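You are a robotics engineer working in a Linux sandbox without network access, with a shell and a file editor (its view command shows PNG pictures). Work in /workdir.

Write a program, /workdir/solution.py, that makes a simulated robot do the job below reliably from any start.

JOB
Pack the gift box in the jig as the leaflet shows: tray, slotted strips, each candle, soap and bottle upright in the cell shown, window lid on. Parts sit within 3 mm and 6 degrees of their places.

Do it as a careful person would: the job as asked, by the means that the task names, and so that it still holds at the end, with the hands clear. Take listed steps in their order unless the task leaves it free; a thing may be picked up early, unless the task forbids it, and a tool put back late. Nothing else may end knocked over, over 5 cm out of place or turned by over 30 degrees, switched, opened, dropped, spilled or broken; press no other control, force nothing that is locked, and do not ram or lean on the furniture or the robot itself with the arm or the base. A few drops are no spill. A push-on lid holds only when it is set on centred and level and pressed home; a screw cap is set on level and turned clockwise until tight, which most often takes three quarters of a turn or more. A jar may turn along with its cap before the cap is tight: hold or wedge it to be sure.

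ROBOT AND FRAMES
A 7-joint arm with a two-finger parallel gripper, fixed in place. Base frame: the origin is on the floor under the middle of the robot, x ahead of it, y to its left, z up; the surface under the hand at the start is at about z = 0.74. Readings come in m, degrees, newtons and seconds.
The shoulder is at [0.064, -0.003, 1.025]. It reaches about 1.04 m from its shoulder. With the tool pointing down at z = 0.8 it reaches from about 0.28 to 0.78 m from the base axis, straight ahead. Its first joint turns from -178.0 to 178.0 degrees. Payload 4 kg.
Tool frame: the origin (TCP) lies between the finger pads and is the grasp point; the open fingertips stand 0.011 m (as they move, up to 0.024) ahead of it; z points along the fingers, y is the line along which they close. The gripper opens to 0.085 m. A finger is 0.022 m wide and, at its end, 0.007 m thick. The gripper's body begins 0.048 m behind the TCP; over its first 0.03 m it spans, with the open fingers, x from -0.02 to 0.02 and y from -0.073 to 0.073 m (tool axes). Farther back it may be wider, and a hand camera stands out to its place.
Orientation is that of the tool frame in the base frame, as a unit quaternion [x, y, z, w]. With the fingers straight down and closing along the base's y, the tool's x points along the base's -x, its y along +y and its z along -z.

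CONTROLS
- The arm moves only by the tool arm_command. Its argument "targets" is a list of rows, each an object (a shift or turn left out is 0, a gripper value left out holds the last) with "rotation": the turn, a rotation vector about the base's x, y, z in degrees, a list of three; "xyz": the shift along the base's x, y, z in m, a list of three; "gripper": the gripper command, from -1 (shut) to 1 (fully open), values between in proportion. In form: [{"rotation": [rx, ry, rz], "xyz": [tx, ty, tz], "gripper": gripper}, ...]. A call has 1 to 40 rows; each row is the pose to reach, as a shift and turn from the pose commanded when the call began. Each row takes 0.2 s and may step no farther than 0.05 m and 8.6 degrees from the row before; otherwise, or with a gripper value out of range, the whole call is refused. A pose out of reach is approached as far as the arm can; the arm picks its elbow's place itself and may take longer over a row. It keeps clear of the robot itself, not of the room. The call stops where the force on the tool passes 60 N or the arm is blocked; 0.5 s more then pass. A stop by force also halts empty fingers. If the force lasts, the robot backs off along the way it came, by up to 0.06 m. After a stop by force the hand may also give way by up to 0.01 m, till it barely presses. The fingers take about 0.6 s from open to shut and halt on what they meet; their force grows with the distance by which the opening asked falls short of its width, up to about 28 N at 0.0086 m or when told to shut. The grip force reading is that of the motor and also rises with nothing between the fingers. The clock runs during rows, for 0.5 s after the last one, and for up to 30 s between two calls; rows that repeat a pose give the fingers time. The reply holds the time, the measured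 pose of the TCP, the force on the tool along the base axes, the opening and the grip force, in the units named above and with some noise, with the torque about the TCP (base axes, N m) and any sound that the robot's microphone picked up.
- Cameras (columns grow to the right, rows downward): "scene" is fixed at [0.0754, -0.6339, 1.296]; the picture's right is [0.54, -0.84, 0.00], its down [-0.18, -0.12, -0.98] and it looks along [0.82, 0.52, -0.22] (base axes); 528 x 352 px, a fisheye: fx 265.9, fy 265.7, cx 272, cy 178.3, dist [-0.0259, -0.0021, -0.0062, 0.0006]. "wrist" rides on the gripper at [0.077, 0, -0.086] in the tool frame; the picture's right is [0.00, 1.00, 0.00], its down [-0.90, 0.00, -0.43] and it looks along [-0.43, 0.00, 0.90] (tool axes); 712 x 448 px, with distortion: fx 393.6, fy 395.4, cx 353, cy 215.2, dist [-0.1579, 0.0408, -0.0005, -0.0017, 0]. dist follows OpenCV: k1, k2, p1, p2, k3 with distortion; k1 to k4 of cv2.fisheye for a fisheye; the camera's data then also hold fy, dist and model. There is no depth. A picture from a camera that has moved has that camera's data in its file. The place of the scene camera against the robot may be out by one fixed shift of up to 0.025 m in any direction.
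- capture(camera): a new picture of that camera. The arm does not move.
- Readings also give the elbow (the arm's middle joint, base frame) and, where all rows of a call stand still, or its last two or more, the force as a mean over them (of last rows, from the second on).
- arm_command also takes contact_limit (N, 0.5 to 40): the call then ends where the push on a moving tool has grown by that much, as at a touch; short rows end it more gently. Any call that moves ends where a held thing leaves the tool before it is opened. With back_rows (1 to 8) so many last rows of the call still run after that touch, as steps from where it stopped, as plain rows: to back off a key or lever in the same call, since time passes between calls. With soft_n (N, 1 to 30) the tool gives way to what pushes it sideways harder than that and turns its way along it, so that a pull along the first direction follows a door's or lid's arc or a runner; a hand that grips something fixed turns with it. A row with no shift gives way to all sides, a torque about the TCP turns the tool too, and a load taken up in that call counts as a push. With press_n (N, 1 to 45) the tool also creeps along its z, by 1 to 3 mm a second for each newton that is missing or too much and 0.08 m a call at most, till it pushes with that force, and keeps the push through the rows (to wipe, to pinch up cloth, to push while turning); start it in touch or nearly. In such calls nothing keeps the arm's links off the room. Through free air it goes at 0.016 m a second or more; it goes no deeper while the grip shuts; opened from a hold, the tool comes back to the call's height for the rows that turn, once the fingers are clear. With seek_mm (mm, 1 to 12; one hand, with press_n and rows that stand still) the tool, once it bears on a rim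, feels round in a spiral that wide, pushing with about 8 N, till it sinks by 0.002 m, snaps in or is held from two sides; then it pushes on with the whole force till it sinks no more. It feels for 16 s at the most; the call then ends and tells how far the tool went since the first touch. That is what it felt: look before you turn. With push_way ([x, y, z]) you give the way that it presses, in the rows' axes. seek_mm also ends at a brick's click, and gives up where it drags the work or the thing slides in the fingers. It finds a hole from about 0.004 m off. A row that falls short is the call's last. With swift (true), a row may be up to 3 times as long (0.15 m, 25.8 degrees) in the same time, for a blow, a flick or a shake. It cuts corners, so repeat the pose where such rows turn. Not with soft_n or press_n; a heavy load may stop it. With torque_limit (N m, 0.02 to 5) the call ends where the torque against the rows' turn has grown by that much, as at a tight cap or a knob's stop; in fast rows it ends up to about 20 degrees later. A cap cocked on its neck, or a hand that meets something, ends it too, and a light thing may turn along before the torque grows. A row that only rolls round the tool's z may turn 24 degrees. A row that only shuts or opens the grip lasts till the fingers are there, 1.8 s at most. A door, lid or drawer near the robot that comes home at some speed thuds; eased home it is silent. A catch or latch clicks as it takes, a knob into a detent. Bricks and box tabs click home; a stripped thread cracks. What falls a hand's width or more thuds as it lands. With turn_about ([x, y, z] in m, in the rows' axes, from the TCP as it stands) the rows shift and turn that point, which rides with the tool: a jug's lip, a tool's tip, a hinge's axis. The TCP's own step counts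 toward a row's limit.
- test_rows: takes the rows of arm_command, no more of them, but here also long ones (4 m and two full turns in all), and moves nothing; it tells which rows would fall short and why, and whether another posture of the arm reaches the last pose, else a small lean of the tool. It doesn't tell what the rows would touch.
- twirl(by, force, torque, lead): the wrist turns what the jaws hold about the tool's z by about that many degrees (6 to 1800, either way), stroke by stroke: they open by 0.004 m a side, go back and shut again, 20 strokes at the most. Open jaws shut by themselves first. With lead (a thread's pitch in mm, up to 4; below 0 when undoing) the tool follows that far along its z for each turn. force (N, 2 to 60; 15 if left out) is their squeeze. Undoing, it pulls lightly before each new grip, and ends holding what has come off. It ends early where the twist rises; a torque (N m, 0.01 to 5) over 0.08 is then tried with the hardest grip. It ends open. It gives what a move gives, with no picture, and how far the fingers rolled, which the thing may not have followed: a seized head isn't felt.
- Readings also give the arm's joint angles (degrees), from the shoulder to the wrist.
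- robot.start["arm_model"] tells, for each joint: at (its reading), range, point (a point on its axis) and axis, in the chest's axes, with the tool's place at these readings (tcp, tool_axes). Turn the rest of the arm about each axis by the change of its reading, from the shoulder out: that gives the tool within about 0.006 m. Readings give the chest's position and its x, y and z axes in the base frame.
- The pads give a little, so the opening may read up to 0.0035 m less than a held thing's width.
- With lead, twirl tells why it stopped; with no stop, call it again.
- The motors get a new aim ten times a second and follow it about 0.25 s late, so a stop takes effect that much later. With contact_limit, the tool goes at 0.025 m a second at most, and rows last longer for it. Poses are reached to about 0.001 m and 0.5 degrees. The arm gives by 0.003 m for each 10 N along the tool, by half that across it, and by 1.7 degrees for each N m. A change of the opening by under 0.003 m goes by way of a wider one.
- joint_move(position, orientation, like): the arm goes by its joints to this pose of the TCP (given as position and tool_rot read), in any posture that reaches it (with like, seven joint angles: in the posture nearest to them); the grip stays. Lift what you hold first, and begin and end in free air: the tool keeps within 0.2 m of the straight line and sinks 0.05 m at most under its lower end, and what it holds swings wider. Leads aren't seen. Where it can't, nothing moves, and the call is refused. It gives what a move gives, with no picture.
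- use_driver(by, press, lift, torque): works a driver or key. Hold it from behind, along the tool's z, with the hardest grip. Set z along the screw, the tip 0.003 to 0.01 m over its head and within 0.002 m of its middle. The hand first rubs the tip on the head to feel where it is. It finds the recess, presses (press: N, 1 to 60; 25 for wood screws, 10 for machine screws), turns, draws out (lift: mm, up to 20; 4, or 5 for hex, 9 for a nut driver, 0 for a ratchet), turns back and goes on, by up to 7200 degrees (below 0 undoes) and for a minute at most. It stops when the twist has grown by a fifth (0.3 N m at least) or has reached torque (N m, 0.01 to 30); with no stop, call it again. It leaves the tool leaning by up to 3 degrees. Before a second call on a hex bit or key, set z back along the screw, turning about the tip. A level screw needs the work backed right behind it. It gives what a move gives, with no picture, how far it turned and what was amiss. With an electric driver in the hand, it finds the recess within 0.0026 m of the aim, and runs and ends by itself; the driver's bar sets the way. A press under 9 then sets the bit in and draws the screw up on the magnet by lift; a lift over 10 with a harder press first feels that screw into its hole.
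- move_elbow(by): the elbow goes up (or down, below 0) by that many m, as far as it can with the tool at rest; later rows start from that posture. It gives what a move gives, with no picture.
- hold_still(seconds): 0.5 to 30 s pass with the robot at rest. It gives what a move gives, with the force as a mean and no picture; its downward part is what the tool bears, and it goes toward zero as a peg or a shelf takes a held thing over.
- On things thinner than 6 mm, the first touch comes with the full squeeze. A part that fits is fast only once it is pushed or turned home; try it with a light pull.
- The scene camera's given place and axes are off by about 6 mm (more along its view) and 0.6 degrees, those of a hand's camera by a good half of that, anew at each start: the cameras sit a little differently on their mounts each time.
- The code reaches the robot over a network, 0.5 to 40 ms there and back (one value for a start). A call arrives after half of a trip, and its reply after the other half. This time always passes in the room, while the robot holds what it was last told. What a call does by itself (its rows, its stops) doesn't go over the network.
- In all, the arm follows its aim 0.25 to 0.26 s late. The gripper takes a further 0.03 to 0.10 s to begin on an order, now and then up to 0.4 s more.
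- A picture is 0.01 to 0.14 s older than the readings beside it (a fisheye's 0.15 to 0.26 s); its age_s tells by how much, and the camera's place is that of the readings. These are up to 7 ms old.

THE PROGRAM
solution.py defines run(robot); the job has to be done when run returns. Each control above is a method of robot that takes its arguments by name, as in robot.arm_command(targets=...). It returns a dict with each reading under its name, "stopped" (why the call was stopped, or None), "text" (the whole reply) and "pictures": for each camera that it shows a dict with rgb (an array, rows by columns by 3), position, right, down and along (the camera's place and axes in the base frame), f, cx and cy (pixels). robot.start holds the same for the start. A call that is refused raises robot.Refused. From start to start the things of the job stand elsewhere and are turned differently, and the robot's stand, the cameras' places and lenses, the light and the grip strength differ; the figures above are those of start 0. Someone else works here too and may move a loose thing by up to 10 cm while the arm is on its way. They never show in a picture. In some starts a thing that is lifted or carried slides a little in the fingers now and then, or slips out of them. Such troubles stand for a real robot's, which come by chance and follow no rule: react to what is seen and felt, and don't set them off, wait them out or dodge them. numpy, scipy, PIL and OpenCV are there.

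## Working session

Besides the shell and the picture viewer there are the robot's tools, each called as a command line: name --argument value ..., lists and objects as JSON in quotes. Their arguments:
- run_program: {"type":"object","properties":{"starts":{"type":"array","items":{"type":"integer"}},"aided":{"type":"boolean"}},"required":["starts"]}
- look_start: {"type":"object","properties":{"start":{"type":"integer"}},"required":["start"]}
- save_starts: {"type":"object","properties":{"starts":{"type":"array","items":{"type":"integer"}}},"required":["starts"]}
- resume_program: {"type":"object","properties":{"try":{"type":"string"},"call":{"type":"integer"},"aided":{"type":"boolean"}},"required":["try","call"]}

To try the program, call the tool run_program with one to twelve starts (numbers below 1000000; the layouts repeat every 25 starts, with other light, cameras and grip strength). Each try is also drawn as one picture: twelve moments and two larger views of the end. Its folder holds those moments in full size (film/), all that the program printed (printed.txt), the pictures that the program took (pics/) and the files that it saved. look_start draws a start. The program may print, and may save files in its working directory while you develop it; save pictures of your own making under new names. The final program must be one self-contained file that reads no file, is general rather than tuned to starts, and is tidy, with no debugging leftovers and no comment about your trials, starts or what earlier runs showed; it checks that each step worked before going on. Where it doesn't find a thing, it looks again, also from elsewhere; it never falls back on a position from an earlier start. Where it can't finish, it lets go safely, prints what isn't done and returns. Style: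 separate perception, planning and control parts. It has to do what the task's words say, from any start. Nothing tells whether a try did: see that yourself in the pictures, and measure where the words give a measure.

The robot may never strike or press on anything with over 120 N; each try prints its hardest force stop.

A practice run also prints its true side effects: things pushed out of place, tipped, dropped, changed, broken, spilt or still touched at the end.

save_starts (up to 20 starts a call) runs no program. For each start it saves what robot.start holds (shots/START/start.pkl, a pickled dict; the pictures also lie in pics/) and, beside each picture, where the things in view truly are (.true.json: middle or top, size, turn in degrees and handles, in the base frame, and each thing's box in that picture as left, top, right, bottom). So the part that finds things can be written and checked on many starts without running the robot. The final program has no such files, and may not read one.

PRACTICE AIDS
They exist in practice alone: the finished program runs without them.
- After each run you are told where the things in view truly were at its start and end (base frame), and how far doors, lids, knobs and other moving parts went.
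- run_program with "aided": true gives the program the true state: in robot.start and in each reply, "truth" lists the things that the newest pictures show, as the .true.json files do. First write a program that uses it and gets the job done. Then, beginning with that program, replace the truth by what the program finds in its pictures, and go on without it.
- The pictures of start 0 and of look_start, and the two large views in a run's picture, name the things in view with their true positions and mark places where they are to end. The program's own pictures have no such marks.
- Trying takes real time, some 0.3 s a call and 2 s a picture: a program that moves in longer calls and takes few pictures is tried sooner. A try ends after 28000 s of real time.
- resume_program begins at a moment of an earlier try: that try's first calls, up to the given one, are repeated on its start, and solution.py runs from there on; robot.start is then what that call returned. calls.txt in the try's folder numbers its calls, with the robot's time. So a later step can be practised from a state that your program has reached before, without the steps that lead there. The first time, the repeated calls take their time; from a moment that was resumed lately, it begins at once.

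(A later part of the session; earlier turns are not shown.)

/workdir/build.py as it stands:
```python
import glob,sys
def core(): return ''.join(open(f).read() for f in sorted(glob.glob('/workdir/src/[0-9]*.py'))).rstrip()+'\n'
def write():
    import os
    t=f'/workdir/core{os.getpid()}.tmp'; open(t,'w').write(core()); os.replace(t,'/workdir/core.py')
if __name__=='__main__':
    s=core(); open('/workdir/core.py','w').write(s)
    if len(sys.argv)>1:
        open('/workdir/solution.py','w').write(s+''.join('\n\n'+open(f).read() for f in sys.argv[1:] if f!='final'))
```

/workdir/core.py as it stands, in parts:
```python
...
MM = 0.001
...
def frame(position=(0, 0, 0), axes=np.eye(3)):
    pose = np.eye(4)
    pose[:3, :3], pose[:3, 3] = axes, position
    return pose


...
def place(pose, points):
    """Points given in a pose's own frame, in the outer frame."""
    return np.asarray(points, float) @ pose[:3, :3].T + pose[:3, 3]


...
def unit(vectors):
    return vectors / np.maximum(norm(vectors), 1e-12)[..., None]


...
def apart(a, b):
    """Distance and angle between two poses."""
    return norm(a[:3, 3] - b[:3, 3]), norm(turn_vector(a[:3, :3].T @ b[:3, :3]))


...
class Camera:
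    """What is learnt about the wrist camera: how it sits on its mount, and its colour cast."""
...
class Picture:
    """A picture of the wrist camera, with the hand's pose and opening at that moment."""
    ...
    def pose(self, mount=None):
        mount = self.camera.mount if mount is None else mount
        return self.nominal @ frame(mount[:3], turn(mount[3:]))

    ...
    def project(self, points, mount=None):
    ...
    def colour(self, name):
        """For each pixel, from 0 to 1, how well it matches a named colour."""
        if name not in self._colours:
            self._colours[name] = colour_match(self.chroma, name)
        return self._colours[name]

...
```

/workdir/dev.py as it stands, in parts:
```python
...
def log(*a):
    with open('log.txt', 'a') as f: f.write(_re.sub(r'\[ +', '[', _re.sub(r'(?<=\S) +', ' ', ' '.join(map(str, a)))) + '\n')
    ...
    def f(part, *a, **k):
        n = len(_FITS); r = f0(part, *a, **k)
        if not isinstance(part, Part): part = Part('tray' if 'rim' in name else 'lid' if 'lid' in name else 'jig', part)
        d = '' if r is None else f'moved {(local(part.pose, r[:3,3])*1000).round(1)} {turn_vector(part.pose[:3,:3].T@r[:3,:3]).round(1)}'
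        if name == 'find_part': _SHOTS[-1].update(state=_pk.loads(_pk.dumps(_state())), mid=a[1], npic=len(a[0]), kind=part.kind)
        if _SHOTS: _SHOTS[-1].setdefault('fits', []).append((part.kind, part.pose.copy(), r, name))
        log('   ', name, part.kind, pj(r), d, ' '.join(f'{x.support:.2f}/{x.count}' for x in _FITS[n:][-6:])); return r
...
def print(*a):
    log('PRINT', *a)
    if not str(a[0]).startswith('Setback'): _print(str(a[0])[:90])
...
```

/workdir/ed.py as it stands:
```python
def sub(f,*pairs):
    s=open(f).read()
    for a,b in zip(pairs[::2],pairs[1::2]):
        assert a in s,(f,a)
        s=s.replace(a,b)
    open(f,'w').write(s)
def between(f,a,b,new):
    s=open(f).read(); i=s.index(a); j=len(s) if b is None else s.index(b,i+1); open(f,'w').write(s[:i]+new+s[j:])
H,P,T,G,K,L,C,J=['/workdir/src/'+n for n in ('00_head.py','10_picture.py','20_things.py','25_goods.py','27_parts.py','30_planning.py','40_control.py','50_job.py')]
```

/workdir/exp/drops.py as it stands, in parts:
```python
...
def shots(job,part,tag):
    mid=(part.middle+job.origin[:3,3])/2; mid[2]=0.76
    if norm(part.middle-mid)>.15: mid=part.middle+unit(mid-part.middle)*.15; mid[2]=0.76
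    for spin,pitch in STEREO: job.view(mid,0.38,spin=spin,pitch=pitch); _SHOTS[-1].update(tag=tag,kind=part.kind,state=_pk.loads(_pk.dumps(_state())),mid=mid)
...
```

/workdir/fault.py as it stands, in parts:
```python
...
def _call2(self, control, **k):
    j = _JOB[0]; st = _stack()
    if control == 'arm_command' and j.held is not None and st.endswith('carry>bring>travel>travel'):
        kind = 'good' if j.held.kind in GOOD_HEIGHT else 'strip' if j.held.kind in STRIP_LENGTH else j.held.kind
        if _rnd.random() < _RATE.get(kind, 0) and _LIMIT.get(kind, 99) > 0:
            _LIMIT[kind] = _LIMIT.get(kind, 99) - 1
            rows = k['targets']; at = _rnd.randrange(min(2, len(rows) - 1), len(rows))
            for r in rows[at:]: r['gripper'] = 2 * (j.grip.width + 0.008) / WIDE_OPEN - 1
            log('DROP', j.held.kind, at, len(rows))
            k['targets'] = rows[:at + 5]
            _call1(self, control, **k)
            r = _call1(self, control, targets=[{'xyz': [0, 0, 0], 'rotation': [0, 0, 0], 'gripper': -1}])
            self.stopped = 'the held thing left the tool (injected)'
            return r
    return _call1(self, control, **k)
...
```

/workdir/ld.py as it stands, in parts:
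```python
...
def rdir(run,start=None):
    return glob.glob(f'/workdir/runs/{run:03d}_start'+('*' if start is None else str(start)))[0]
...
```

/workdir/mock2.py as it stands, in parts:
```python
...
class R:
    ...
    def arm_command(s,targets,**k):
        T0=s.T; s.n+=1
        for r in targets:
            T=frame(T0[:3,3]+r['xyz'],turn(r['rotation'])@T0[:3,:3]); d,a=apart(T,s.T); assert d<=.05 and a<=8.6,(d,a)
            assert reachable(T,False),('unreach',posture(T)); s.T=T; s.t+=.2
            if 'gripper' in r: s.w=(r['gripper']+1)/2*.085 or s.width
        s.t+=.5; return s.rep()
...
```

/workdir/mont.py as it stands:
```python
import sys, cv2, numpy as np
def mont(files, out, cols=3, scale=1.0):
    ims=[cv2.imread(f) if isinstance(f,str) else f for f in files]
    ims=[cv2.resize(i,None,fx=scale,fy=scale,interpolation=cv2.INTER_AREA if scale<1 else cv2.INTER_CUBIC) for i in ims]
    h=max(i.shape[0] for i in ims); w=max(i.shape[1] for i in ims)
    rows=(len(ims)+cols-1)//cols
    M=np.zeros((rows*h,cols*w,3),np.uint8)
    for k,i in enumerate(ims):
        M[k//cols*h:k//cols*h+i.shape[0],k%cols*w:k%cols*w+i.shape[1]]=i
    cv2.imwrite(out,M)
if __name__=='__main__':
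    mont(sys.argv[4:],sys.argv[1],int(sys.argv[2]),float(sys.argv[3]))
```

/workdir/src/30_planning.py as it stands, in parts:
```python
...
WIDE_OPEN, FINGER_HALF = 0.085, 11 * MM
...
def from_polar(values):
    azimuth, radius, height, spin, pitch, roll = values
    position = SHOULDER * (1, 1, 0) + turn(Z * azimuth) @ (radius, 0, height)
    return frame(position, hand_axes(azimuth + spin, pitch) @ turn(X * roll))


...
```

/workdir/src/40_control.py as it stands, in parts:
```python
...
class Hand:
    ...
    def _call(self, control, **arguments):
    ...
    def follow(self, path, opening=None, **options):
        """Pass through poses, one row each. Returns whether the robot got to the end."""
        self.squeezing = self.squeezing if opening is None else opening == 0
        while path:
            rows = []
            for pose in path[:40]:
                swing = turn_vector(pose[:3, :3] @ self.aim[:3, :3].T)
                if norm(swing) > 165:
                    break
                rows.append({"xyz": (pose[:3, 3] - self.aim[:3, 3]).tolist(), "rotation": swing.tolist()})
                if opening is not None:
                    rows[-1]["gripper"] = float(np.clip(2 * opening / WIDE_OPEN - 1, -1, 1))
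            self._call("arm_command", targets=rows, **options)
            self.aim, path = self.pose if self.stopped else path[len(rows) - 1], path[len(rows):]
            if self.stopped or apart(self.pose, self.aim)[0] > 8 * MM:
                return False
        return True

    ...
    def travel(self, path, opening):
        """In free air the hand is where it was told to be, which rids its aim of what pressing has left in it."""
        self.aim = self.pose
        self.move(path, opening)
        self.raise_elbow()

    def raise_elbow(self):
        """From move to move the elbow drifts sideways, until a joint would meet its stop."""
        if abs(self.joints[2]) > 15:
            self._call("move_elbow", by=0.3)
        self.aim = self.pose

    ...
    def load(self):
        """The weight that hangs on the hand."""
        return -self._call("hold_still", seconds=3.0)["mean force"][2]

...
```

```bash
cd /workdir && grep '^#' runs/051_start118/log.txt | sed 's/ F\[.*//; s/travel>travel//' | cut -c1-210 | head -70
```

```text
#32 t57  n25 e[2.3 1.8 1. ] 0.4 j[64. 49. -14.] p[-438.4 -214.2 294.2]
#33 t60  n14 e[-1.2 0.7 -2.6] 0.3 j[49. 15. -7.] p[-311.1 -205.1 279.2]
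#34 t63  n14 e[-0.9 -0.5 -0.3] 0.5 j[44. 47. 5.] p[-347.2 -86.9 295.8]
#35 t65  n5 e[-1. 1.8 -0.2] 0.4 j[48. 55. 5.] p[-392.8 -113.1 198.4]
#36 t68  n13 e[1.4 1.4 -0.5] 0.3 j[51. 29. -6.] p[-349.6 -177.4 180.9]
#37 t71  n13 e[1.2 0.7 2.4] 0.3 j[58. 57. -18.] p[-429.6 -160.7 195.7]
#38 t73 >raise_elbow j[63. 56. 0.] time: 72.8 position: [0.4186, 0.5673, 0.9503] tool_rot: [0.383, 0.918, 0.001, 0.106] wrist_force: [0 p[-429.5 -160.8 196.2]
#39 t75  n6 e[-0.7 -0.1 -2.3] 0.3 j[57. 35. 4.] p[-267.6 -170.7 299.6]
#40 t78  n13 e[0.4 0.6 1.4] 0.3 j[53. 10. 15.] p[-162.3 -172.6 301.1]
#41 t79 >raise_elbow j[53. 10. 15.] time: 78.7 position: [0.4066, 0.3002, 1.0549] tool_rot: [0.929, 0.346, 0.121, -0.044] wrist_force: [p[-162.4 -172.6 300.9]
#42 t82  n13 e[-0.8 1. 0.6] 0.3 j[40. 37. 29.] p[-150.1 -69.9 296.8]
#43 t83 >raise_elbow j[36. 36. 20.] time: 83.0 position: [0.5093, 0.2877, 1.051] tool_rot: [0.938, -0.331, -0.1, -0.033] wrist_force: [- p[-150. -69.9 297. ]
#44 t84  n5 e[-0.2 -0.4 0.3] 0.4 j[41. 36. 18.] p[-181.3 -106.2 198.2]
#45 t85 >raise_elbow j[41. 36. 18.] time: 85.4 position: [0.4734, 0.3187, 0.9524] tool_rot: [0.936, -0.335, -0.099, -0.037] wrist_force: p[-180.9 -105.8 198.4]
#46 t88  n13 e[-0. 1.2 -1. ] 0.4 j[42. 13. 2.] p[-152.2 -183.3 187.7]
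#47 t92  n13 e[0.4 0.1 0.4] 0.3 j[43. 37. -13.] p[-226.6 -145.8 198. ]
#48 t94  n7 e[-3.1 -2.8 1.4] 0.3 j[29. 20. -8.] p[-54.9 -141.9 296.4]
#49 t96  n12 e[3.4 -2.8 -0.7] 0.3 j[24. 16. 10.] p[10.9 -109.7 308.1]
#50 t100  n12 e[-1.3 0.7 1.1] 0.3 j[16. 21. 25.] p[89.5 -95.5 296.3]
#51 t100 >raise_elbow j[16. 21. 25.] time: 100.3 position: [0.4835, 0.0481, 1.0504] tool_rot: [0.848, -0.52, -0.087, -0.056] wrist_force: p[89.7 -95.5 296.4]
#52 t102  n5 e[0.9 -3.9 -0.3] 0.2 j[22. 24. 25.] p[46.3 -112.3 198.5]
#53 t103 >raise_elbow j[22. 24. 25.] time: 102.7 position: [0.4666, 0.0911, 0.953] tool_rot: [0.848, -0.52, -0.089, -0.055] wrist_force: p[46.7 -112.4 199. ]
#54 t106  n13 e[-3.1 -0.1 -0.2] 0.5 j[24. 12. 9.] p[27.8 -156.3 199.3]
#55 t109  n13 e[0.2 0.6 -0.5] 0.3 j[25. 23. -6.] p[-10.8 -133.1 198.9]
#56 t111  n7 e[-1.9 -0. 2.6] 0.1 j[8. 20. 6.] p[170.3 -98. 295. ]
#57 t114  n12 e[-0.1 -2.3 -1.7] 0.2 j[2. 16. 22.] p[242.5 -111.5 309.2]
#58 t115 >raise_elbow j[2. 16. 22.] time: 114.7 position: [0.4675, -0.1046, 1.0633] tool_rot: [0.992, -0.126, 0.001, 0.0] wrist_force: [p[242.4 -111.4 309.4]
#59 t118  n13 e[-0.4 1.2 0.5] 0.4 j[-6. 22. 40.] p[318.2 -137.6 296.8]
#60 t119 >raise_elbow j[-16. 20. 25.] time: 119.2 position: [0.4413, -0.1801, 1.0507] tool_rot: [-0.672, 0.733, 0.071, 0.078] wrist_force: p[317.9 -137.5 296.8]
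#61 t121  n5 e[-1.3 -2.1 0. ] 0.3 j[-11. 23. 23.] p[269.3 -130.3 198.7]
#62 t122 >raise_elbow j[-11. 23. 23.] time: 121.5 position: [0.4487, -0.132, 0.9529] tool_rot: [-0.672, 0.733, 0.071, 0.078] wrist_force: p[269.8 -130.2 199. ]
#63 t125  n13 e[-0.3 1.8 1.1] 0.5 j[-8. 12. 8.] p[235.4 -154.3 198.3]
#64 t128  n13 e[-0.4 -0.6 -0.6] 0.2 j[-7. 22. -6.] p[212.2 -117.9 199.1]
#65 t130  n7 e[-0.1 2.8 -1. ] 0.5 j[-24. 34. 3.] p[410.7 -67.9 298.1]
#66 t133  n13 e[-3.6 -2.3 0. ] 0.4 j[-27. 15. 17.] p[435.3 -156.2 305.6]
#67 t134 >raise_elbow j[-27. 15. 17.] time: 133.9 position: [0.4226, -0.2975, 1.0591] tool_rot: [0.938, -0.337, 0.079, 0.028] wrist_force: p[435.3 -156.1 305.2]
#68 t137  n13 e[2.9 -0.5 -0.2] 0.2 j[-40. 35. 31.] p[531.4 -170.1 296.8]
#69 t138 >raise_elbow j[-45. 34. 20.] time: 138.2 position: [0.4091, -0.3932, 1.0509] tool_rot: [-0.5, 0.86, 0.051, 0.091] wrist_force: [- p[531. -169.6 297. ]
#70 t140  n5 e[-0.1 1.3 2.7] 0.1 j[-39. 35. 19.] p[485.3 -145.9 195.8]
#71 t141 >raise_elbow j[-39. 35. 19.] time: 140.7 position: [0.4329, -0.3478, 0.9501] tool_rot: [-0.499, 0.86, 0.052, 0.09] wrist_force: [p[485.6 -145.8 196.2]
#72 t144  n13 e[2. 0.8 -1.7] 0.4 j[-36. 12. 5.] p[415.9 -184.5 189. ]
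#73 t147  n13 e[1.2 0.8 -0.2] 0.3 j[-36. 35. -11.] p[440. -105.3 198.4]
#74 t150  n13 e[3.4 -3.3 -1.6] 0.3 j[5. 18. -30.] p[17.2 -147.4 298. ]
#75 t151 >raise_elbow j[5. 18. -30.] time: 151.0 position: [0.4321, 0.1201, 1.0518] tool_rot: [0.729, 0.677, -0.076, 0.073] wrist_force: p[17.7 -147. 297.8]
#76 t154  n12 e[1.8 2.7 1.1] 0.3 j[-5. 12. -12.] p[100.5 -129.4 306.3]
#77 t157  n12 e[1.1 0.9 -0.5] 0.2 j[-11. 16. 4.] p[177.4 -128.8 297.4]
#78 t158  n5 e[-0.6 -1.7 0.3] 0.3 j[-8. 19. -0.] p[128.2 -140.2 198.2]
#79 t161  n12 e[-1.8 -0.3 -1. ] 0.3 j[-6. 14. -15.] p[100.7 -160. 201.7]
#80 t164  n12 e[0.2 0.7 0.1] 0.3 j[-4. 22. -30.] p[69.3 -147.1 198.3]
#81 t166 >raise_elbow j[9. 19. -13.] time: 165.8 position: [0.4317, 0.068, 0.9525] tool_rot: [0.729, 0.676, -0.077, 0.069] wrist_force: [p[69.8 -147.3 198.5]
#82 t167  n5 e[-0.9 -0.2 1.6] 0.3 j[14. 17. -15.] p[22.3 -144.7 295.8]
#83 t168 >raise_elbow j[14. 17. -15.] time: 168.1 position: [0.4345, 0.1154, 1.05] tool_rot: [0.729, 0.677, -0.076, 0.073] wrist_force: [- p[22.4 -144.6 296. ]
#84 t171  n12 e[-1.1 -0.7 -1.2] 0.5 j[6. 11. 0.] p[97.5 -132.6 308.6]
#85 t174  n12 e[0.1 -1.5 1.2] 0.2 j[-2. 16. 16.] p[175.5 -126.9 295.9]
#86 t175 >raise_elbow j[-2. 16. 16.] time: 174.9 position: [0.4521, -0.0377, 1.0498] tool_rot: [0.794, -0.599, -0.084, -0.061] wrist_forc p[175.5 -126.8 295.8]
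#87 t176  n5 e[-2.3 3.2 -2.3] 0.4 j[3. 18. 14.] p[128.5 -145.2 201.1]
#88 t179  n12 e[3.6 1. 2.1] 0.2 j[4. 14. -1.] p[101.4 -154.5 198.6]
#89 t182  n12 e[0.1 -0.3 -0.3] 0.1 j[9. 19. -14.] p[69.3 -148.1 198.7]
#90 t184  n5 e[-1.3 -1.3 0.4] 0.1 j[13. 17. -16.] p[22.3 -145.8 297. ]
#91 t185 >raise_elbow j[13. 17. -16.] time: 184.7 position: [0.4338, 0.1156, 1.0512] tool_rot: [0.729, 0.677, -0.077, 0.072] wrist_force: p[22.2 -145.3 297.2]
#92 t188  n12 e[0.3 -2. 0.8] 0.2 j[5. 11. -1.] p[96. -131.3 306.6]
#93 t191  n12 e[1.5 -0.8 -0.7] 0.3 j[-2. 16. 16.] p[177.4 -127.1 297.5]
#94 t191 >raise_elbow j[-2. 16. 16.] time: 191.4 position: [0.4519, -0.0386, 1.0517] tool_rot: [0.793, -0.6, -0.083, -0.063] wrist_force: p[176.4 -127. 297.7]
#95 t193  n5 e[-1.3 1. 1.3] 0.2 j[2. 18. 13.] p[128.1 -143.1 197.4]
#96 t196  n12 e[0.3 2.3 -0.8] 0.2 j[4. 13. -2.] p[103. -157.7 201.5]
#97 t199  n12 e[0.3 0.3 -0.7] 0.6 j[7. 20. -17.] p[69.1 -147.5 199. ]
#98 t200 >raise_elbow j[7. 20. -17.] time: 199.7 position: [0.4316, 0.0687, 0.9529] tool_rot: [0.727, 0.677, -0.08, 0.074] wrist_force: [p[69.1 -147.4 198.9]
```

```bash
cd /workdir && cat > exp/short.py <<'EOF'
def go(job):
    h=job.hand; r=h.robot
    job.travel(from_polar((20,0.62,1.05,0,0,0)),WIDE_OPEN)
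    d=unit(h.pose[:3,3]*(1,1,0))
    a=r.arm_command(targets=[{'xyz':(d*0.04*k).tolist()} for k in range(1,12)]); log(a['text'], {k:v for k,v in a.items() if k not in('text','pictures')})
    a=r.arm_command(targets=[{'xyz':[0,0,0]}]*3); log(a['text'][:200])
    a=r.arm_command(targets=[{'xyz':(-d*0.04).tolist()}]*3); log(a['text'][:200])
EOF
python3 res.py 50 118 s04 exp/short.py
```

```text
try 050_start118 call 29
```

resume_program --try "050_start118" --call 29

```text
start 118: the program ran to its end; ended at 59 s after 6 calls; force stops 0; side effects: none; picture: runs/052_start118/film.png
truly, at the start (base frame, m): kraft tray middle [0.668, -0.187, 0.766], turned -90.0 degrees; long strip middle [0.501, 0.464, 0.762], turned -88.0 degrees; long strip middle [0.534, 0.466, 0.762], turned -88.0 degrees; short strip middle [0.402, 0.461, 0.762], turned -88.0 degrees; short strip middle [0.435, 0.462, 0.762], turned -88.0 degrees; short strip middle [0.468, 0.463, 0.762], turned -88.0 degrees; green candle middle [0.408, 0.245, 0.766], turned -179.0 degrees; oil bottle middle [0.468, -0.293, 0.776], turned 47.0 degrees; pink soap middle [0.55, -0.214, 0.773], turned -6.0 degrees; green candle middle [0.393, -0.083, 0.772], turned -80.0 degrees; oil bottle middle [0.48, -0.032, 0.773], turned 92.0 degrees; pink soap middle [0.735, 0.078, 0.767], turned -154.0 degrees; green candle middle [0.385, -0.216, 0.772], turned -22.0 degrees; oil bottle middle [0.5, -0.393, 0.77], turned -43.0 degrees; pink soap middle [0.586, -0.034, 0.77], turned -178.0 degrees; green candle middle [0.455, -0.218, 0.772], turned -119.0 degrees
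truly, at the end (base frame, m): kraft tray middle [0.668, -0.187, 0.766], turned -90.0 degrees; long strip middle [0.501, 0.464, 0.762], turned -88.0 degrees; long strip middle [0.534, 0.466, 0.762], turned -88.0 degrees; short strip middle [0.402, 0.461, 0.762], turned -88.0 degrees; short strip middle [0.435, 0.462, 0.762], turned -88.0 degrees; short strip middle [0.468, 0.463, 0.762], turned -88.0 degrees; green candle middle [0.408, 0.245, 0.766], turned -179.0 degrees; oil bottle middle [0.468, -0.293, 0.776], turned 47.0 degrees; pink soap middle [0.55, -0.214, 0.773], turned -6.0 degrees; green candle middle [0.393, -0.083, 0.772], turned -80.0 degrees; oil bottle middle [0.48, -0.032, 0.773], turned 92.0 degrees; pink soap middle [0.735, 0.078, 0.767], turned -154.0 degrees; green candle middle [0.385, -0.216, 0.772], turned -22.0 degrees; oil bottle middle [0.5, -0.393, 0.77], turned -43.0 degrees; pink soap middle [0.586, -0.034, 0.77], turned -178.0 degrees; green candle middle [0.455, -0.218, 0.772], turned -119.0 degrees
```

```bash
cd /workdir && cat runs/052_start118/log.txt | cut -c1-900
```

```text
#32 t54 travel>travel n14 e[-1.4 -2.1 -1.2] 0.6 j[21. 47. 4.] p[-76. 61.5 297.2] F[-0.5 -0.2 -0.7] M[-0.03 0.01 0.03] w85.2 
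time: 55.7
position: [0.6742, 0.2247, 1.0506]
tool_rot: [0.986, 0.168, 0.0, -0.001]
wrist_force: [0.5, -0.4, 0.5]
moment: [0.07, 0.01, -0.03]
gripper_width: 0.0852
grasp_force: 0.0
joint angles: [20.1, 61.4, 4.3, 3.3, -4.2, 115.3, -0.4]
elbow: [0.4066, 0.1247, 1.2263]
out of reach, approached as far as the arm can: row 1 (row 1: joint 4 at its end (1 is at the shoulder); short by 0.004 m and 0.0 degrees)
joints allow a turn about the tool's z of: [170.0, -170.0]
chest position: [-0.0002, 0.0002, 1.0249]
chest axes: [[1.0, 0.0, 0.0], [0.0, 1.0, 0.0], [0.0, 0.0, 1.0]] {'stopped': None, 'time': 55.7, 'position': [0.6742, 0.2247, 1.0506], 'tool_rot': [0.986, 0.168, 0.0, -0.001], 'wrist_force': [0.5, -0.4, 0.5], 'moment': [0.07, 0.01, -0.03], 'gripper_width': 0.0852, 'grasp_force': 0.0, 'joint angles': [20.1, 61.4, 4.3, 3.3, -4.2, 115.3, -0.4], 'elbow': [0.4066, 0.1247, 1.2263], 'out of reach, approached as far as the arm can': 'row 1 (row 1: joint 4 at its end (1 is at the shoulder); short by 0.004 m and 0.0 degrees)', "joints allow a turn about the tool's z of": [170.0, -170.0], 'chest position': [-0.0002, 0.0002, 1.0249], 'chest axes': [[1.0, 0.0, 0.0], [0.0, 1.0, 0.0], [0.0, 0.0, 1.0]]}
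time: 56.8
position: [0.674, 0.2246, 1.0505]
tool_rot: [0.986, 0.169, 0.0, -0.001]
wrist_force: [0.3, -0.5, 0.0]
mean force: [0.21, -0.18, 0.03]
moment: [-0.01, 0.03, 0.0]
gripper_width: 0.0852
grasp_
time: 58.6
position: [0.6356, 0.2113, 1.0511]
tool_rot: [0.986, 0.169, -0.001, -0.001]
wrist_force: [0.6, -0.2, -0.6]
mean force: [-0.35, -0.4, 0.22]
moment: [0.0, -0.01, 0.0]
gripper_width: 0.0852
gr
CHECKPOINT end 32 real 10
```

```bash
cd /workdir && cat > e.py <<'EOF'
from ed import *
sub(C,'''            self._call("arm_command", targets=rows, **options)
            self.aim, path = self.pose if self.stopped else path[len(rows) - 1], path[len(rows):]
            if self.stopped or apart(self.pose, self.aim)[0] > 8 * MM:
                return False
''','''            fell_short = "out of reach" in self._call("arm_command", targets=rows, **options)["text"]
            last, path = path[len(rows) - 1], path[len(rows):]
            miss = apart(self.pose, last)[0]
            self.aim = self.pose if self.stopped or fell_short or miss > 20 * MM else last
            if self.stopped or miss > 8 * MM:
                return False
''','abs(self.joints[2]) > 15','abs(self.joints[2]) > 22')
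EOF
python3 e.py; for s in 118 120; do grep -n -B22 'bottle does not stand' runs/050_start$s/log.txt | head -24 | cut -c1-170; done; cat > t33.py <<'EOF'
import pickle,glob,sys,numpy as np,cv2
out=[]
for d in ['runs/050_start118','runs/050_start120']:
    S=pickle.load(open(d+'/shots.pkl','rb'))
    out.append(np.hstack([s['rgb'][:,:,::-1] for s in S[-2:]]))
    print([t for t in S[-1]['truth'] if 'bottle' in t['name']])
cv2.imwrite('v/o.png',np.vstack(out))
EOF
python3 t33.py
```

```text
445-#336 t551 pack_good>fetch>take>feel n6 e[-1.2 -0.3 -0.9] 0.2 p[245.9 -109.9 62.7] F[0.2 -0.7 -0.3] M[-0.01 0.01 0.03] w40.3 
446-#337 t552 pack_good>fetch>take>grip n1 e[-0. 0. -0.1] 0.1 p[245.9 -109.9 62.8] F[-0.2 1. -0.1] M[-0.03 0.01 -0.01] w22.8 
447-#338 t556 pack_good>carry>bring>travel>travel n15 e[0.7 -1.3 -0.4] 0.4 p[-80.6 1.6 149.8] F[0.6 0.2 -0.6] M[0.03 0.01 0.02] w22.8 
448-#339 PIC 76 pack_good>carry
449-    refit_held bottle [-80.5 3.7 79.3] yaw 59.89 lean [0.15 0.46] moved [-0. -0.1 0. ] [0.1 0. 0. ] 0.77/80 0.75/78 0.72/71
450-    refit_rim tray [-0.9 1.7 0.2] yaw 0.05 lean [-0.25 0.01] moved [-0.4 0.1 0. ] [-0. -0.1 0.1] 0.84/195 0.84/195
451-#340 t558 pack_good>feel n3 e[0.1 1.1 -1.1] 0.3 p[-79.5 0.1 121.4] F[0.6 0.7 0.4] M[-0.01 -0.04 0.02] w22.8 
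452-#341 t560 pack_good>set_down>feel n5 e[0.4 1.6 -0.5] 0.3 p[-78.9 0.1 78.8] F[0. -0. 0.7] M[-0. 0.01 0.01] w22.8 
453-#342 t560 pack_good>set_down>settle n1 e[-0.4 0.1 0.8] 0.4 p[-80.3 0. 77.2] F[0.4 0.2 1.6] M[0.01 0.03 -0.01] w22.8 
454-#343 t562 pack_good>set_down>feel n2 e[1.2 -0.1 -6.5] 0.4 p[-80. 1.6 74.8] F[-0.5 -0.1 0. ] M[-0.02 0.01 -0.02] w22.8 STOP row 2: touch 
455-#344 t562 pack_good>set_down>settle n1 e[-1.7 -0.4 0.4] 0.4 p[-81.6 -0.6 76.8] F[-0.5 -0.3 0.4] M[-0. 0. -0.01] w22.8 
456-#345 t563 pack_good>set_down>settle n1 e[-0. 0.2 0.6] 0.5 p[-80.6 0.2 77. ] F[0.2 -0.9 0.7] M[-0.01 -0.03 0.01] w22.8 
457-#346 t564 pack_good>set_down>feel n2 e[-0.4 -0.2 -6.5] 0.5 p[-80.9 0.3 74.8] F[-0.5 -0.1 0.4] M[-0.04 -0.01 0.01] w22.8 STOP row 2: touch 
458-#347 t565 pack_good>release>grip n1 e[0. 0. 0.] 0.0 p[-80.9 0.3 74.8] F[-0.7 0.3 -0.9] M[-0.01 -0. -0. ] w29.8 
459-#348 t566 pack_good>release n4 e[0.4 -0.3 -0.5] 0.0 p[-80.9 0.8 150.3] F[0.4 -1.4 0.3] M[-0.01 0.01 -0. ] w29.8 
460-#349 PIC 77 pack_good>centre_good
461-    refit_rim tray [-1.2 1.5 0.1] yaw 0.07 lean [-0.22 -0.03] moved [-0.3 -0.2 -0.1] [0. -0. 0.] 0.84/217 0.85/218
462-    refit_in_cell bottle None 0.11/4 0.00/0
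463-#350 t570 pack_good>centre_good>travel>travel n17 e[-0.9 -1.9 1.4] 0.3 p[-52.4 -3.7 170.9] F[0.4 -0.1 0.4] M[-0. -0.02 0.02] w85.4 
464-#351 PIC 78 pack_good>centre_good
465-    refit_rim tray [-1.9 1.7 0.1] yaw -0.01 lean [-0.25 -0.02] moved [-0.7 0.2 -0. ] [-0. 0. -0.1] 0.84/244 0.84/243
466-    refit_in_cell bottle None 0.31/11 0.35/7
467:TROUBLE the bottle does not stand in its cell | pack_good>centre_good
468:PRINT Setback while filling row 2, column 1: the bottle does not stand in its cell.
438-    refit bottle [324. -87.6 -7.8] yaw -15.04 lean [-0.01 -0.01] moved [0.8 -0.4 -0. ] [-0. -0. 0.] 0.70/99 0.70/99
439-TAKE bottle [324. -87.6 -7.8] yaw -15.04 lean [-0.01 -0.01] tilt 0 w22/40 lift0 slant0
440-#333 t564 pack_good>fetch>take n3 e[-1.4 -0.1 -1.3] 0.3 p[322.6 -87.1 90.8] F[0.4 0.3 -0.7] M[0.03 -0.05 0.02] w40.4 
441-#334 t566 pack_good>fetch>take>feel n6 e[-1.7 0.4 -0.8] 0.3 p[322.2 -87.5 62.3] F[-0.2 0.1 -0.1] M[-0. -0.01 0.01] w40.4 
442-#335 t567 pack_good>fetch>take>grip n1 e[0.8 -0.3 -0.1] 0.0 p[323.1 -87.4 62.4] F[-0. -0.1 -1.8] M[-0.03 0.03 -0.01] w22.6 
443-#336 t571 pack_good>carry>bring>travel>travel n16 e[-1.6 -1.7 1.1] 0.4 p[-83.9 0.3 148. ] F[0. 0.6 0.3] M[0. 0.01 0.03] w22.6 
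444-#337 PIC 75 pack_good>carry
445-    refit_held bottle [-82.8 1.1 78.3] yaw 30.17 lean [0.67 0.07] moved [-0.4 -0. 0.3] [0.1 -0.1 0. ] 0.66/67 0.67/68 0.74/75
446-    refit_rim tray [-1.3 1.3 -0. ] yaw -0.11 lean [0.01 -0. ] moved [0. 0.4 -0. ] [0. -0. -0.1] 0.87/155 0.87/155
447-#338 t572 pack_good>feel n3 e[-0.7 1.4 -1.1] 0.4 p[-81.2 -1. 120.9] F[0.9 -0.1 0.7] M[-0.01 -0.03 0.04] w22.6 
448-#339 t575 pack_good>set_down>feel n5 e[0.1 2.1 -2.6] 0.4 p[-80.1 -1.2 80.4] F[0.6 -1.3 0.6] M[-0.02 -0.01 0.01] w22.6 
449-#340 t575 pack_good>set_down>settle n1 e[-0.1 0.1 0.1] 0.2 p[-81.1 0.1 77.8] F[-1.3 0.2 0.3] M[-0. -0.01 -0.01] w22.6 
450-#341 t576 pack_good>set_down>feel n3 e[0.2 -0.4 -6.7] 0.2 p[-81.3 1. 74.5] F[-0.1 1.4 0.2] M[-0.03 0.02 0. ] w22.6 STOP row 3: touch 
451-#342 t578 pack_good>release>grip n1 e[0. 0. 0.] 0.0 p[-81.3 1. 74.5] F[0. 0.4 0.1] M[0. 0. 0.] w30.4 
452-#343 t579 pack_good>release n4 e[0.3 0.2 -0. ] 0.3 p[-81. 1. 149.5] F[0.2 -0.2 0.3] M[-0.01 0.01 -0.01] w30.4 
453-#344 PIC 76 pack_good>centre_good
454-    refit_rim tray [-1.1 1.3 -0. ] yaw -0.13 lean [0.01 -0.02] moved [0.2 0. -0. ] [-0. -0. -0.] 0.89/176 0.89/177
455-    refit_in_cell bottle None 0.17/6 0.00/0
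456-#345 t584 pack_good>centre_good>travel>travel n20 e[-0.8 0.3 0.1] 0.3 p[-52.2 -1.8 172. ] F[0.5 0.1 0.4] M[0.01 -0. -0.02] w84.8 
457-#346 PIC 77 pack_good>centre_good
458-    refit_rim tray [-1.7 2. -0.1] yaw -0.13 lean [0.03 0.04] moved [-0.6 0.7 -0.1] [0. 0.1 -0. ] 0.80/232 0.81/233
459-    refit_in_cell bottle None 0.28/10 0.45/9
460:TROUBLE the bottle does not stand in its cell | pack_good>centre_good
461:PRINT Setback while filling row 2, column 1: the bottle does not stand in its cell.
[{'name': 'oil bottle', 'centre': [0.468, -0.293, 0.776], 'size': [0.038, 0.038, 0.06], 'yaw': 47.0, 'tilt': 0, 'foot_top_z': [0.746, 0.806]}, {'name': 'oil bottle', 'centre': [0.633, 0.112, 0.788], 'size': [0.038, 0.038, 0.06], 'yaw': 107.0, 'tilt': 0, 'foot_top_z': [0.758, 0.818]}, {'name': 'oil bottle', 'centre': [0.5, -0.393, 0.77], 'size': [0.038, 0.038, 0.06], 'yaw': -43.0, 'tilt': 0, 'foot_top_z': [0.74, 0.8]}]
[{'name': 'oil bottle', 'centre': [0.633, 0.111, 0.788], 'size': [0.038, 0.038, 0.06], 'yaw': -107.0, 'tilt': 0, 'foot_top_z': [0.758, 0.818]}, {'name': 'oil bottle', 'centre': [0.58, 0.219, 0.788], 'size': [0.038, 0.038, 0.06], 'yaw': 74.0, 'tilt': 0, 'foot_top_z': [0.758, 0.818]}, {'name': 'oil bottle', 'centre': [0.515, -0.083, 0.776], 'size': [0.038, 0.038, 0.06], 'yaw': -21.0, 'tilt': 0, 'foot_top_z': [0.746, 0.806]}]
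```

View /workdir/v/o.png

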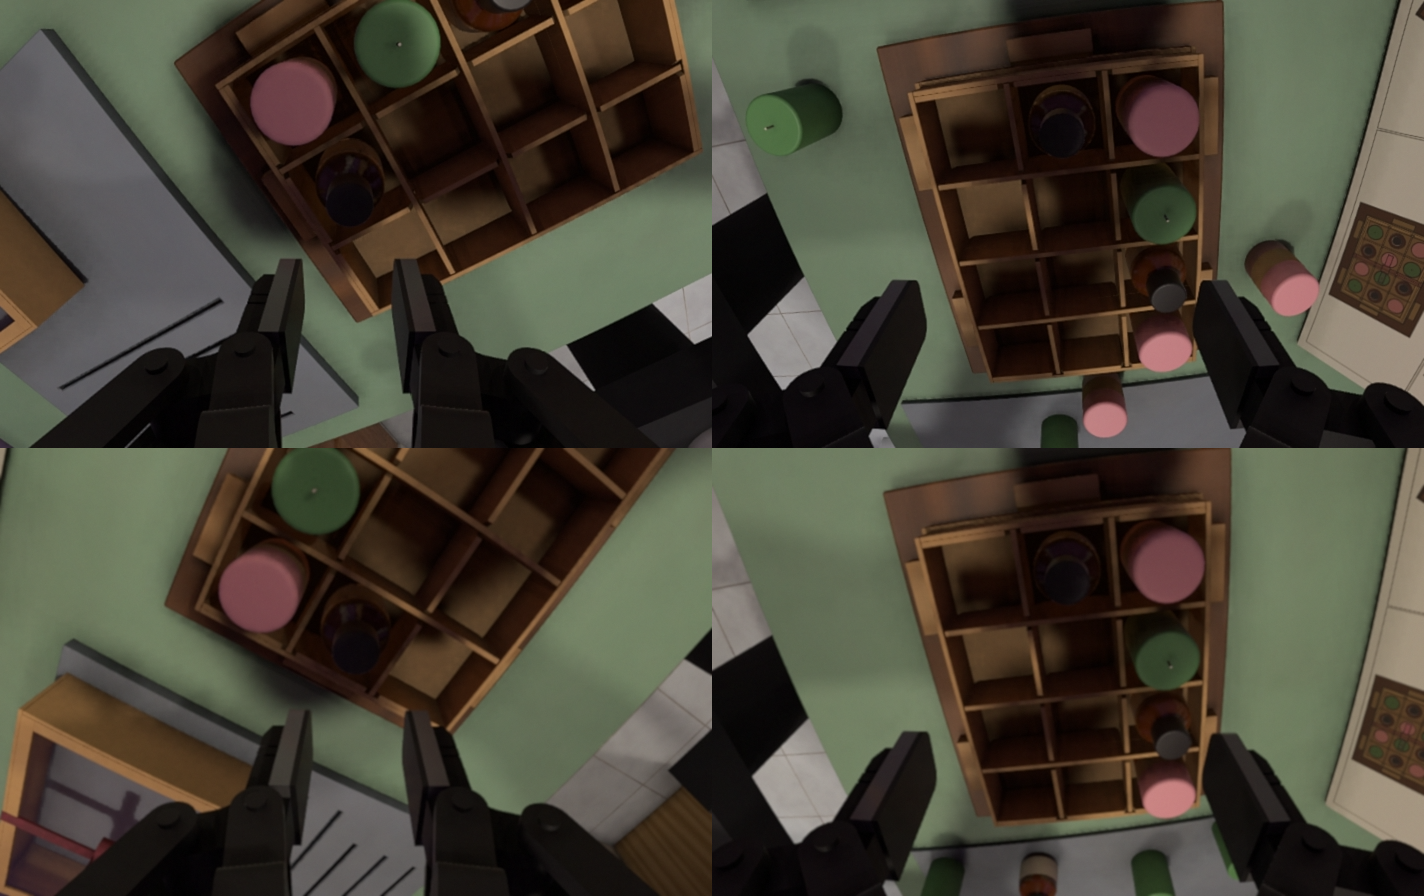

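```bash
cd /workdir && sed -n 1,285p src/10_picture.py; cat ld.py
```

```text
# ======================================================================================
# Perception: pictures
# ======================================================================================

# A colour is a stretch in the plane (log red/green, log blue/green), which shade hardly
# changes, with a tolerance. The bench top serves as the white balance.
BENCH_CHROMA = np.array([-0.11, -0.22])
COLOURS = {
    "bench": [((-0.11, -0.22), (-0.12, -0.23), 0.06)],
    "grey": [((0.02, 0.02), (0.05, -0.03), 0.06)],
    "paper": [((0.09, -0.12), (0.10, -0.14), 0.05)],
    "jig": [((0.28, -0.20), (0.52, -0.45), 0.07)],
    "kraft": [((0.27, -0.38), (0.58, -0.90), 0.12)],
    "brown": [((0.28, -0.26), (0.55, -0.85), 0.15), ((0.28, -0.20), (0.52, -0.45), 0.09)],
    "ribbon": [((0.66, 0.05), (0.90, 0.14), 0.11)],
    "candle": [((-0.24, -0.40), (-0.50, -0.75), 0.12)],
    "soap": [((0.38, 0.00), (0.52, 0.06), 0.13)],
    "cap": [((0.08, -0.07), (0.18, 0.05), 0.14)],
    "amber": [((0.74, 0.35), (0.86, -1.40), 0.17)],
}
REMAP_LIMIT = 30000  # OpenCV looks up no more points in a row


class Camera:
    """What is learnt about the wrist camera: how it sits on its mount, and its colour cast."""

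    def __init__(self):
        self.mount = np.zeros(6)
        self.cast = None

    def balance(self, chroma):
        centre = BENCH_CHROMA
        for radius in (0.09, 0.06, 0.04):
            near = chroma[norm(chroma - centre) < radius]
            if len(near) < 200:
                return np.zeros(2)
            centre = np.median(near, axis=0)
        self.cast = centre - BENCH_CHROMA
        return self.cast


def camera_pose(data):
    u, _, v = np.linalg.svd(np.column_stack([data["right"], data["down"], data["along"]]))
    return frame(data["position"], u @ v)


class Picture:
    """A picture of the wrist camera, with the hand's pose and opening at that moment."""

    def __init__(self, data, camera, tool, opening):
        self.camera, self.tool = camera, tool
        self.rgb = np.asarray(data["rgb"], np.float32)
        self.nominal = camera_pose(data)
        self.focal = np.array([data["f"], data.get("fy", data["f"])])
        self.centre = np.array([data["cx"], data["cy"]])
        self.distortion = np.array(data.get("dist", np.zeros(5)), float)
        self.logs = np.log(cv2.GaussianBlur(self.rgb, (0, 0), 0.8) + 2)
        chroma = self.logs[..., [0, 2]] - self.logs[..., [1]]
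        cast = camera.balance(chroma[::4, ::4]) if camera.cast is None else camera.cast
        self.chroma = (chroma - cast).astype(np.float32)
        self.free = self._free_of_fingers(opening)
        self._colours = {}

    def pose(self, mount=None):
        mount = self.camera.mount if mount is None else mount
        return self.nominal @ frame(mount[:3], turn(mount[3:]))

    @property
    def eye(self):
        return self.pose()[:3, 3]

    def project(self, points, mount=None):
        seen = local(self.pose(mount), points)
        ideal = seen[..., :2] / np.maximum(seen[..., 2:], 1e-3)
        x, y = ideal[..., 0], ideal[..., 1]
        r2 = np.minimum(x * x + y * y, 3)
        k1, k2, p1, p2, k3 = self.distortion
        skew = np.stack([2 * p1 * x * y + p2 * (r2 + 2 * x * x), p1 * (r2 + 2 * y * y) + 2 * p2 * x * y], -1)
        bent = ideal * (1 + r2 * (k1 + r2 * (k2 + r2 * k3)))[..., None] + skew * (r2 < 3)[..., None]
        return bent * self.focal + self.centre

    def rays(self, pixels):
        bent = (np.asarray(pixels, float).reshape(-1, 1, 2) - self.centre) / self.focal
        ideal = cv2.undistortPoints(bent, np.eye(3), self.distortion).reshape(-1, 2)
        return unit(np.column_stack([ideal, np.ones(len(ideal))]) @ self.pose()[:3, :3].T)

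    def colour(self, name):
        """For each pixel, from 0 to 1, how well it matches a named colour."""
        if name not in self._colours:
            self._colours[name] = colour_match(self.chroma, name)
        return self._colours[name]

    def read(self, image, pixels):
        """Values of an image of this picture's size between its pixels."""
        spots = np.clip(pixels, -9, 9999).astype(np.float32).reshape(1, -1, 2)
        values = [cv2.remap(image, spots[:, first:first + REMAP_LIMIT], None, cv2.INTER_LINEAR, borderValue=0)[0]
                  for first in range(0, spots.shape[1], REMAP_LIMIT)]
        return np.concatenate(values or [np.zeros(0)]).reshape(pixels.shape[:-1] + image.shape[2:])

    def shows(self, pixels):
        return self.read(self.free, pixels) > 0.99

    def sample(self, name, points):
        """Colour match where points appear; NaN where they are out of sight."""
        pixels = self.project(points)
        return np.where(self.shows(pixels), self.read(self.colour(name), pixels), np.nan)

    def _free_of_fingers(self, opening):
        free = np.zeros(self.rgb.shape[:2], np.uint8)
        free[3:-3, 3:-3] = 1
        for side, piece in product((-1, 1), finger_pieces(opening, margin=1.5 * MM)):
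            pixels = self.project(place(self.tool, piece * (1, side, 1)))
            cv2.fillConvexPoly(free, cv2.convexHull(np.clip(pixels, -3000, 3000).astype(np.int32)), 0)
        return free.astype(np.float32)


def colour_match(chroma, name):
    match = 0
    for start, end, tolerance in COLOURS[name]:
        run = np.subtract(end, start).astype(np.float32)
        a, b = chroma[..., 0] - np.float32(start[0]), chroma[..., 1] - np.float32(start[1])
        share = np.clip((a * run[0] + b * run[1]) / (run @ run), 0, 1)
        miss = ((a - share * run[0]) ** 2 + (b - share * run[1]) ** 2) / np.float32(tolerance ** 2)
        match = np.maximum(match, 1 / (1 + miss ** 3))
    return match


def finger_pieces(opening, margin=0.0):
    """Corners of the convex pieces of the finger on the tool's +y side."""
    face, tip = opening / 2, fingertip(opening)

    def section(back, half_width, inner, outer):
        return [(x, y, tip - back) for x in (-half_width - margin, half_width + margin) for y in (inner, outer + margin)]

    end = section(-margin, 0.011, face - margin / 3, face + 0.007)
    root = section(0.037, 0.011, face - margin / 3, face + 0.014)
    joint = section(0.039, 0.019, face + 0.001, face + 0.018)
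    knuckle = section(0.047, 0.019, face + 0.001, face + 0.031)
    palm = section(tip + 0.064, 0.019, 0.010, 0.066 + face / 6)
    return [np.array(a + b) for a, b in ((end, root), (joint, knuckle), (knuckle, palm))]


# ======================================================================================
# Perception: fitting the edges of a known shape to pictures
# ======================================================================================

# Points on edges, in a part's frame, with the edges' direction and the way out of the face
# that they bound. `look` is that face's colour, "bright" (brighter than what lies beyond)
# or "any".
Edges = namedtuple("Edges", "points along outward look")
Fit = namedtuple("Fit", "pose support count")
MOUNT_SLACK = [3 * MM, 3 * MM, 5 * MM, 0.3, 0.3, 0.3]


def line(start, end, outward, look, spacing=6 * MM):
    start, end = np.asarray(start, float), np.asarray(end, float)
    count = max(2, int(norm(end - start) / spacing))
    points = start + np.outer((np.arange(count) + 0.5) / count, end - start)
    return Edges(points, np.tile(unit(end - start), (count, 1)), np.tile(outward, (count, 1)).astype(float), look)


def rectangle(half, height, look, inward=False, spacing=6 * MM):
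    edges = []
    for out, run in ((X, Y), (-X, Y), (Y, X), (-Y, X)):
        middle, reach = out * (*half, 0) + Z * height, run * (*half, 0) * 0.96
        edges.append(line(middle - reach, middle + reach, -out if inward else out, look, spacing))
    return edges


def some(edges, keep):
    return Edges(edges.points[keep], edges.along[keep], edges.outward[keep], edges.look)


def box(half, bottom, top):
    return np.array([(-half[0], -half[1], bottom), (half[0], half[1], top)])


def crosses(corners, eye, points, beyond=False):
    """Whether the sight lines to points pass through a box before them, or also beyond them."""
    run = points - eye
    run = np.where(np.abs(run) < 1e-9, 1e-9, run)
    ends = (corners[:, None] - eye) / run
    enter, leave = ends.min(axis=0).max(axis=1), ends.max(axis=0).min(axis=1)
    return (enter < leave) & (leave > 0) & (beyond | (enter < 1))


def silhouette(boxes, eye, look, spacing=6 * MM):
    """The outline of a body made of boxes, as seen from `eye`."""
    edges = []
    for index, corners in enumerate(boxes):
        for axis, i, j in product(range(3), (0, 1), (0, 1)):
            a, b = (axis + 1) % 3, (axis + 2) % 3
            out_a, out_b = np.eye(3)[a] * (2 * i - 1), np.eye(3)[b] * (2 * j - 1)
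            ends = corners.copy()
            ends[:, a], ends[:, b] = corners[i, a], corners[j, b]
            if ((eye - ends[0]) @ out_a > 0) == ((eye - ends[0]) @ out_b > 0):
                continue
            edge = line(ends[0], ends[1], out_a + out_b, look, spacing)
            for other in boxes[:index] + boxes[index + 1:]:
                edge = some(edge, ~crosses(other, eye, edge.points, beyond=True))
            edges.append(edge)
    return edges


def project_edges(picture, pose, edges):
    """For each look, the edge points in the part's and the base frame, their pixels and outward normals."""
    for look in sorted({edge.look for edge in edges if len(edge.points)}):
        own, along, outward = (np.concatenate([edge[k] for edge in edges if edge.look == look]) for k in range(3))
        points = place(pose, np.array([own, own + along * 1e-4, own + outward * 1e-4]))
        pixels, ahead, beside = picture.project(points)
        normal = unit(ahead - pixels)[:, ::-1] * (1, -1)
        normal *= np.sign(np.sum((beside - pixels) * normal, axis=1))[:, None]
        yield look, own, points[0], pixels, normal


def rank_edges(poses, shifts, outline, pictures, width=2 * MM):
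    """Try each pose at each shift; returns each at its best shift, with its score."""
    ranked = []
    for pose in poses:
        score = np.zeros(len(shifts))
        for picture in pictures:
            for look, _, points, _, normal in project_edges(picture, pose, outline(local(pose, picture.eye))):
                centre = points.mean(axis=0)
                pixels = picture.project(points) + (picture.project(centre + shifts) - picture.project(centre))[:, None]
                step = normal * max(2.0, width * picture.focal[0] / norm(centre - picture.eye))
                image = picture.colour(look) if look in COLOURS else picture.logs
                fall = picture.read(image, pixels - step) - picture.read(image, pixels + step)
                if look not in COLOURS:
                    fall = np.clip((fall.mean(axis=-1) if look == "bright" else norm(fall) / np.sqrt(3)) / 0.35, -1, 1)
                score += np.sum((fall - 0.3) * picture.shows(pixels), axis=1)
        ranked.append((score.max(), shifted(pose, shifts[score.argmax()])))
    return ranked


def scan_edges(*arguments):
    """Poses at their best shifts, the best first."""
    return [pose for _, pose in sorted(rank_edges(*arguments), key=lambda rank: -rank[0])]


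def lattice(half, step, heights=(0.0,)):
    ticks = np.arange(-round(half / step), round(half / step) + 1) * step
    return np.array(list(product(ticks, ticks, heights)))


def match_edges(picture, pose, edges, reach):
    """Search across projected edges for those in the picture.

    Returns the part's points in sight, the pixels found, their normals and which were found.
    """
    results = []
    for look, own, points, pixels, normal in project_edges(picture, pose, edges):
        shown = picture.shows(pixels[:, None] + normal[:, None] * [[-2], [2]]).all(axis=1)
        if not shown.any():
            continue
        own, points, pixels, normal = (a[shown] for a in (own, points, pixels, normal))
        tangent = normal[:, ::-1] * (1, -1)
        span = np.maximum(reach * picture.focal[0] / norm(points - picture.eye), 1.5)
        steps = np.arange(-np.ceil(span.max()) - 3, np.ceil(span.max()) + 3.1, 0.5)
        across = pixels[:, None] + normal[:, None] * steps[:, None]

        def profile(image):
            return sum(picture.read(image, across + k * tangent[:, None]) for k in (-1.5, -0.5, 0.5, 1.5)) / 4

        colours = profile(picture.rgb)
        fall = colours[:, 3:-5] + colours[:, 2:-6] - colours[:, 5:-3] - colours[:, 6:-2]
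        slope = np.maximum(fall.mean(axis=2), 0) if look == "bright" else norm(fall) / np.sqrt(3)
        offsets = steps[4:-4]
        score = np.sqrt(slope) * (slope > 3) * picture.shows(across[:, 4:-4])
        if look in COLOURS:
            match = profile(picture.colour(look))
            score = score * np.maximum(match[:, :-8] - match[:, 8:] - 0.2, 0)
        score = score * np.maximum(1 - 0.5 * (offsets / span[:, None]) ** 2, 0) * (np.abs(offsets) <= span[:, None])
        before, at, after = slope[:, :-2], slope[:, 1:-1], slope[:, 2:]
        score = score[:, 1:-1] * ((at >= before) & (at > after))
        best = np.arange(len(own)), score.argmax(axis=1)
        fraction = 0.5 * (before - after)[best] / np.minimum((before - 2 * at + after)[best], -1e-6)
        offset = offsets[1:-1][best[1]] + 0.5 * np.clip(fraction, -1, 1)
        results.append((own, pixels + normal * offset[:, None], normal, score[best] > 0))
    return [np.concatenate(column) for column in zip(*results)]


def nudged(pose, change):
    return pose @ frame(change[:3], turn(change[3:6]))


import pickle, cv2, numpy as np, glob
from mont import mont
def rdir(run,start=None):
    return glob.glob(f'/workdir/runs/{run:03d}_start'+('*' if start is None else str(start)))[0]
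def load(run,start=None): 
    return pickle.load(open(rdir(run,start)+'/shots.pkl','rb'))
def bgr(s): return np.ascontiguousarray(s['rgb'][...,::-1])
def lab(im,t):
    im=im.copy(); cv2.putText(im,str(t),(5,22),0,0.7,(0,255,255),2); return im
```

```bash
cd /workdir && python3 build.py && cat > t37.py <<'EOF'
from ld import *; from core import *
def pic(s):
    c=Camera(); c.mount=s['mount']; c.cast=np.array(s['state']['cast']) if 'state' in s else CAST
    return Picture(s,c,frame(s['tp'],s['tR']),s['w'])
out=[]
for st in (118,120):
    S=load(50,st); CAST=pickle.load(open(rdir(50,st)+'/state_end.pkl','rb'))['cast']
    for s in S[-2:]:
        p=pic(s); g=[f for f in s['fits'] if f[3]=='refit_in_cell'][0][1]
        c=p.project(place(g,Z*0.06)).round().astype(int)
        cr=p.rgb[c[1]-60:c[1]+60,c[0]-60:c[0]+60]
        print(p.rgb[c[1]-4:c[1]+4,c[0]-4:c[0]+4].mean((0,1)), p.chroma[c[1]-4:c[1]+4,c[0]-4:c[0]+4].mean((0,1)))
        a=cv2.resize(np.clip(cr[...,::-1]*5,0,255).astype(np.uint8),None,fx=3,fy=3,interpolation=cv2.INTER_NEAREST)
        m=cv2.resize((p.colour('cap')[c[1]-60:c[1]+60,c[0]-60:c[0]+60]*255).astype(np.uint8),None,fx=3,fy=3)
        out.append(np.vstack([a,cv2.cvtColor(m,cv2.COLOR_GRAY2BGR)]))
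cv2.imwrite('v/o.png',np.hstack(out))
EOF
python3 t37.py
```

```text
[9.078125 5.296875 8.421875] [0.42444792 0.3487323 ]
[9.921875 6.421875 8.375   ] [0.35413963 0.20069988]
[11.578125  6.984375 10.09375 ] [0.40279615 0.316256  ]
[11.890625  7.5625    9.515625] [0.3647136  0.20347275]
```

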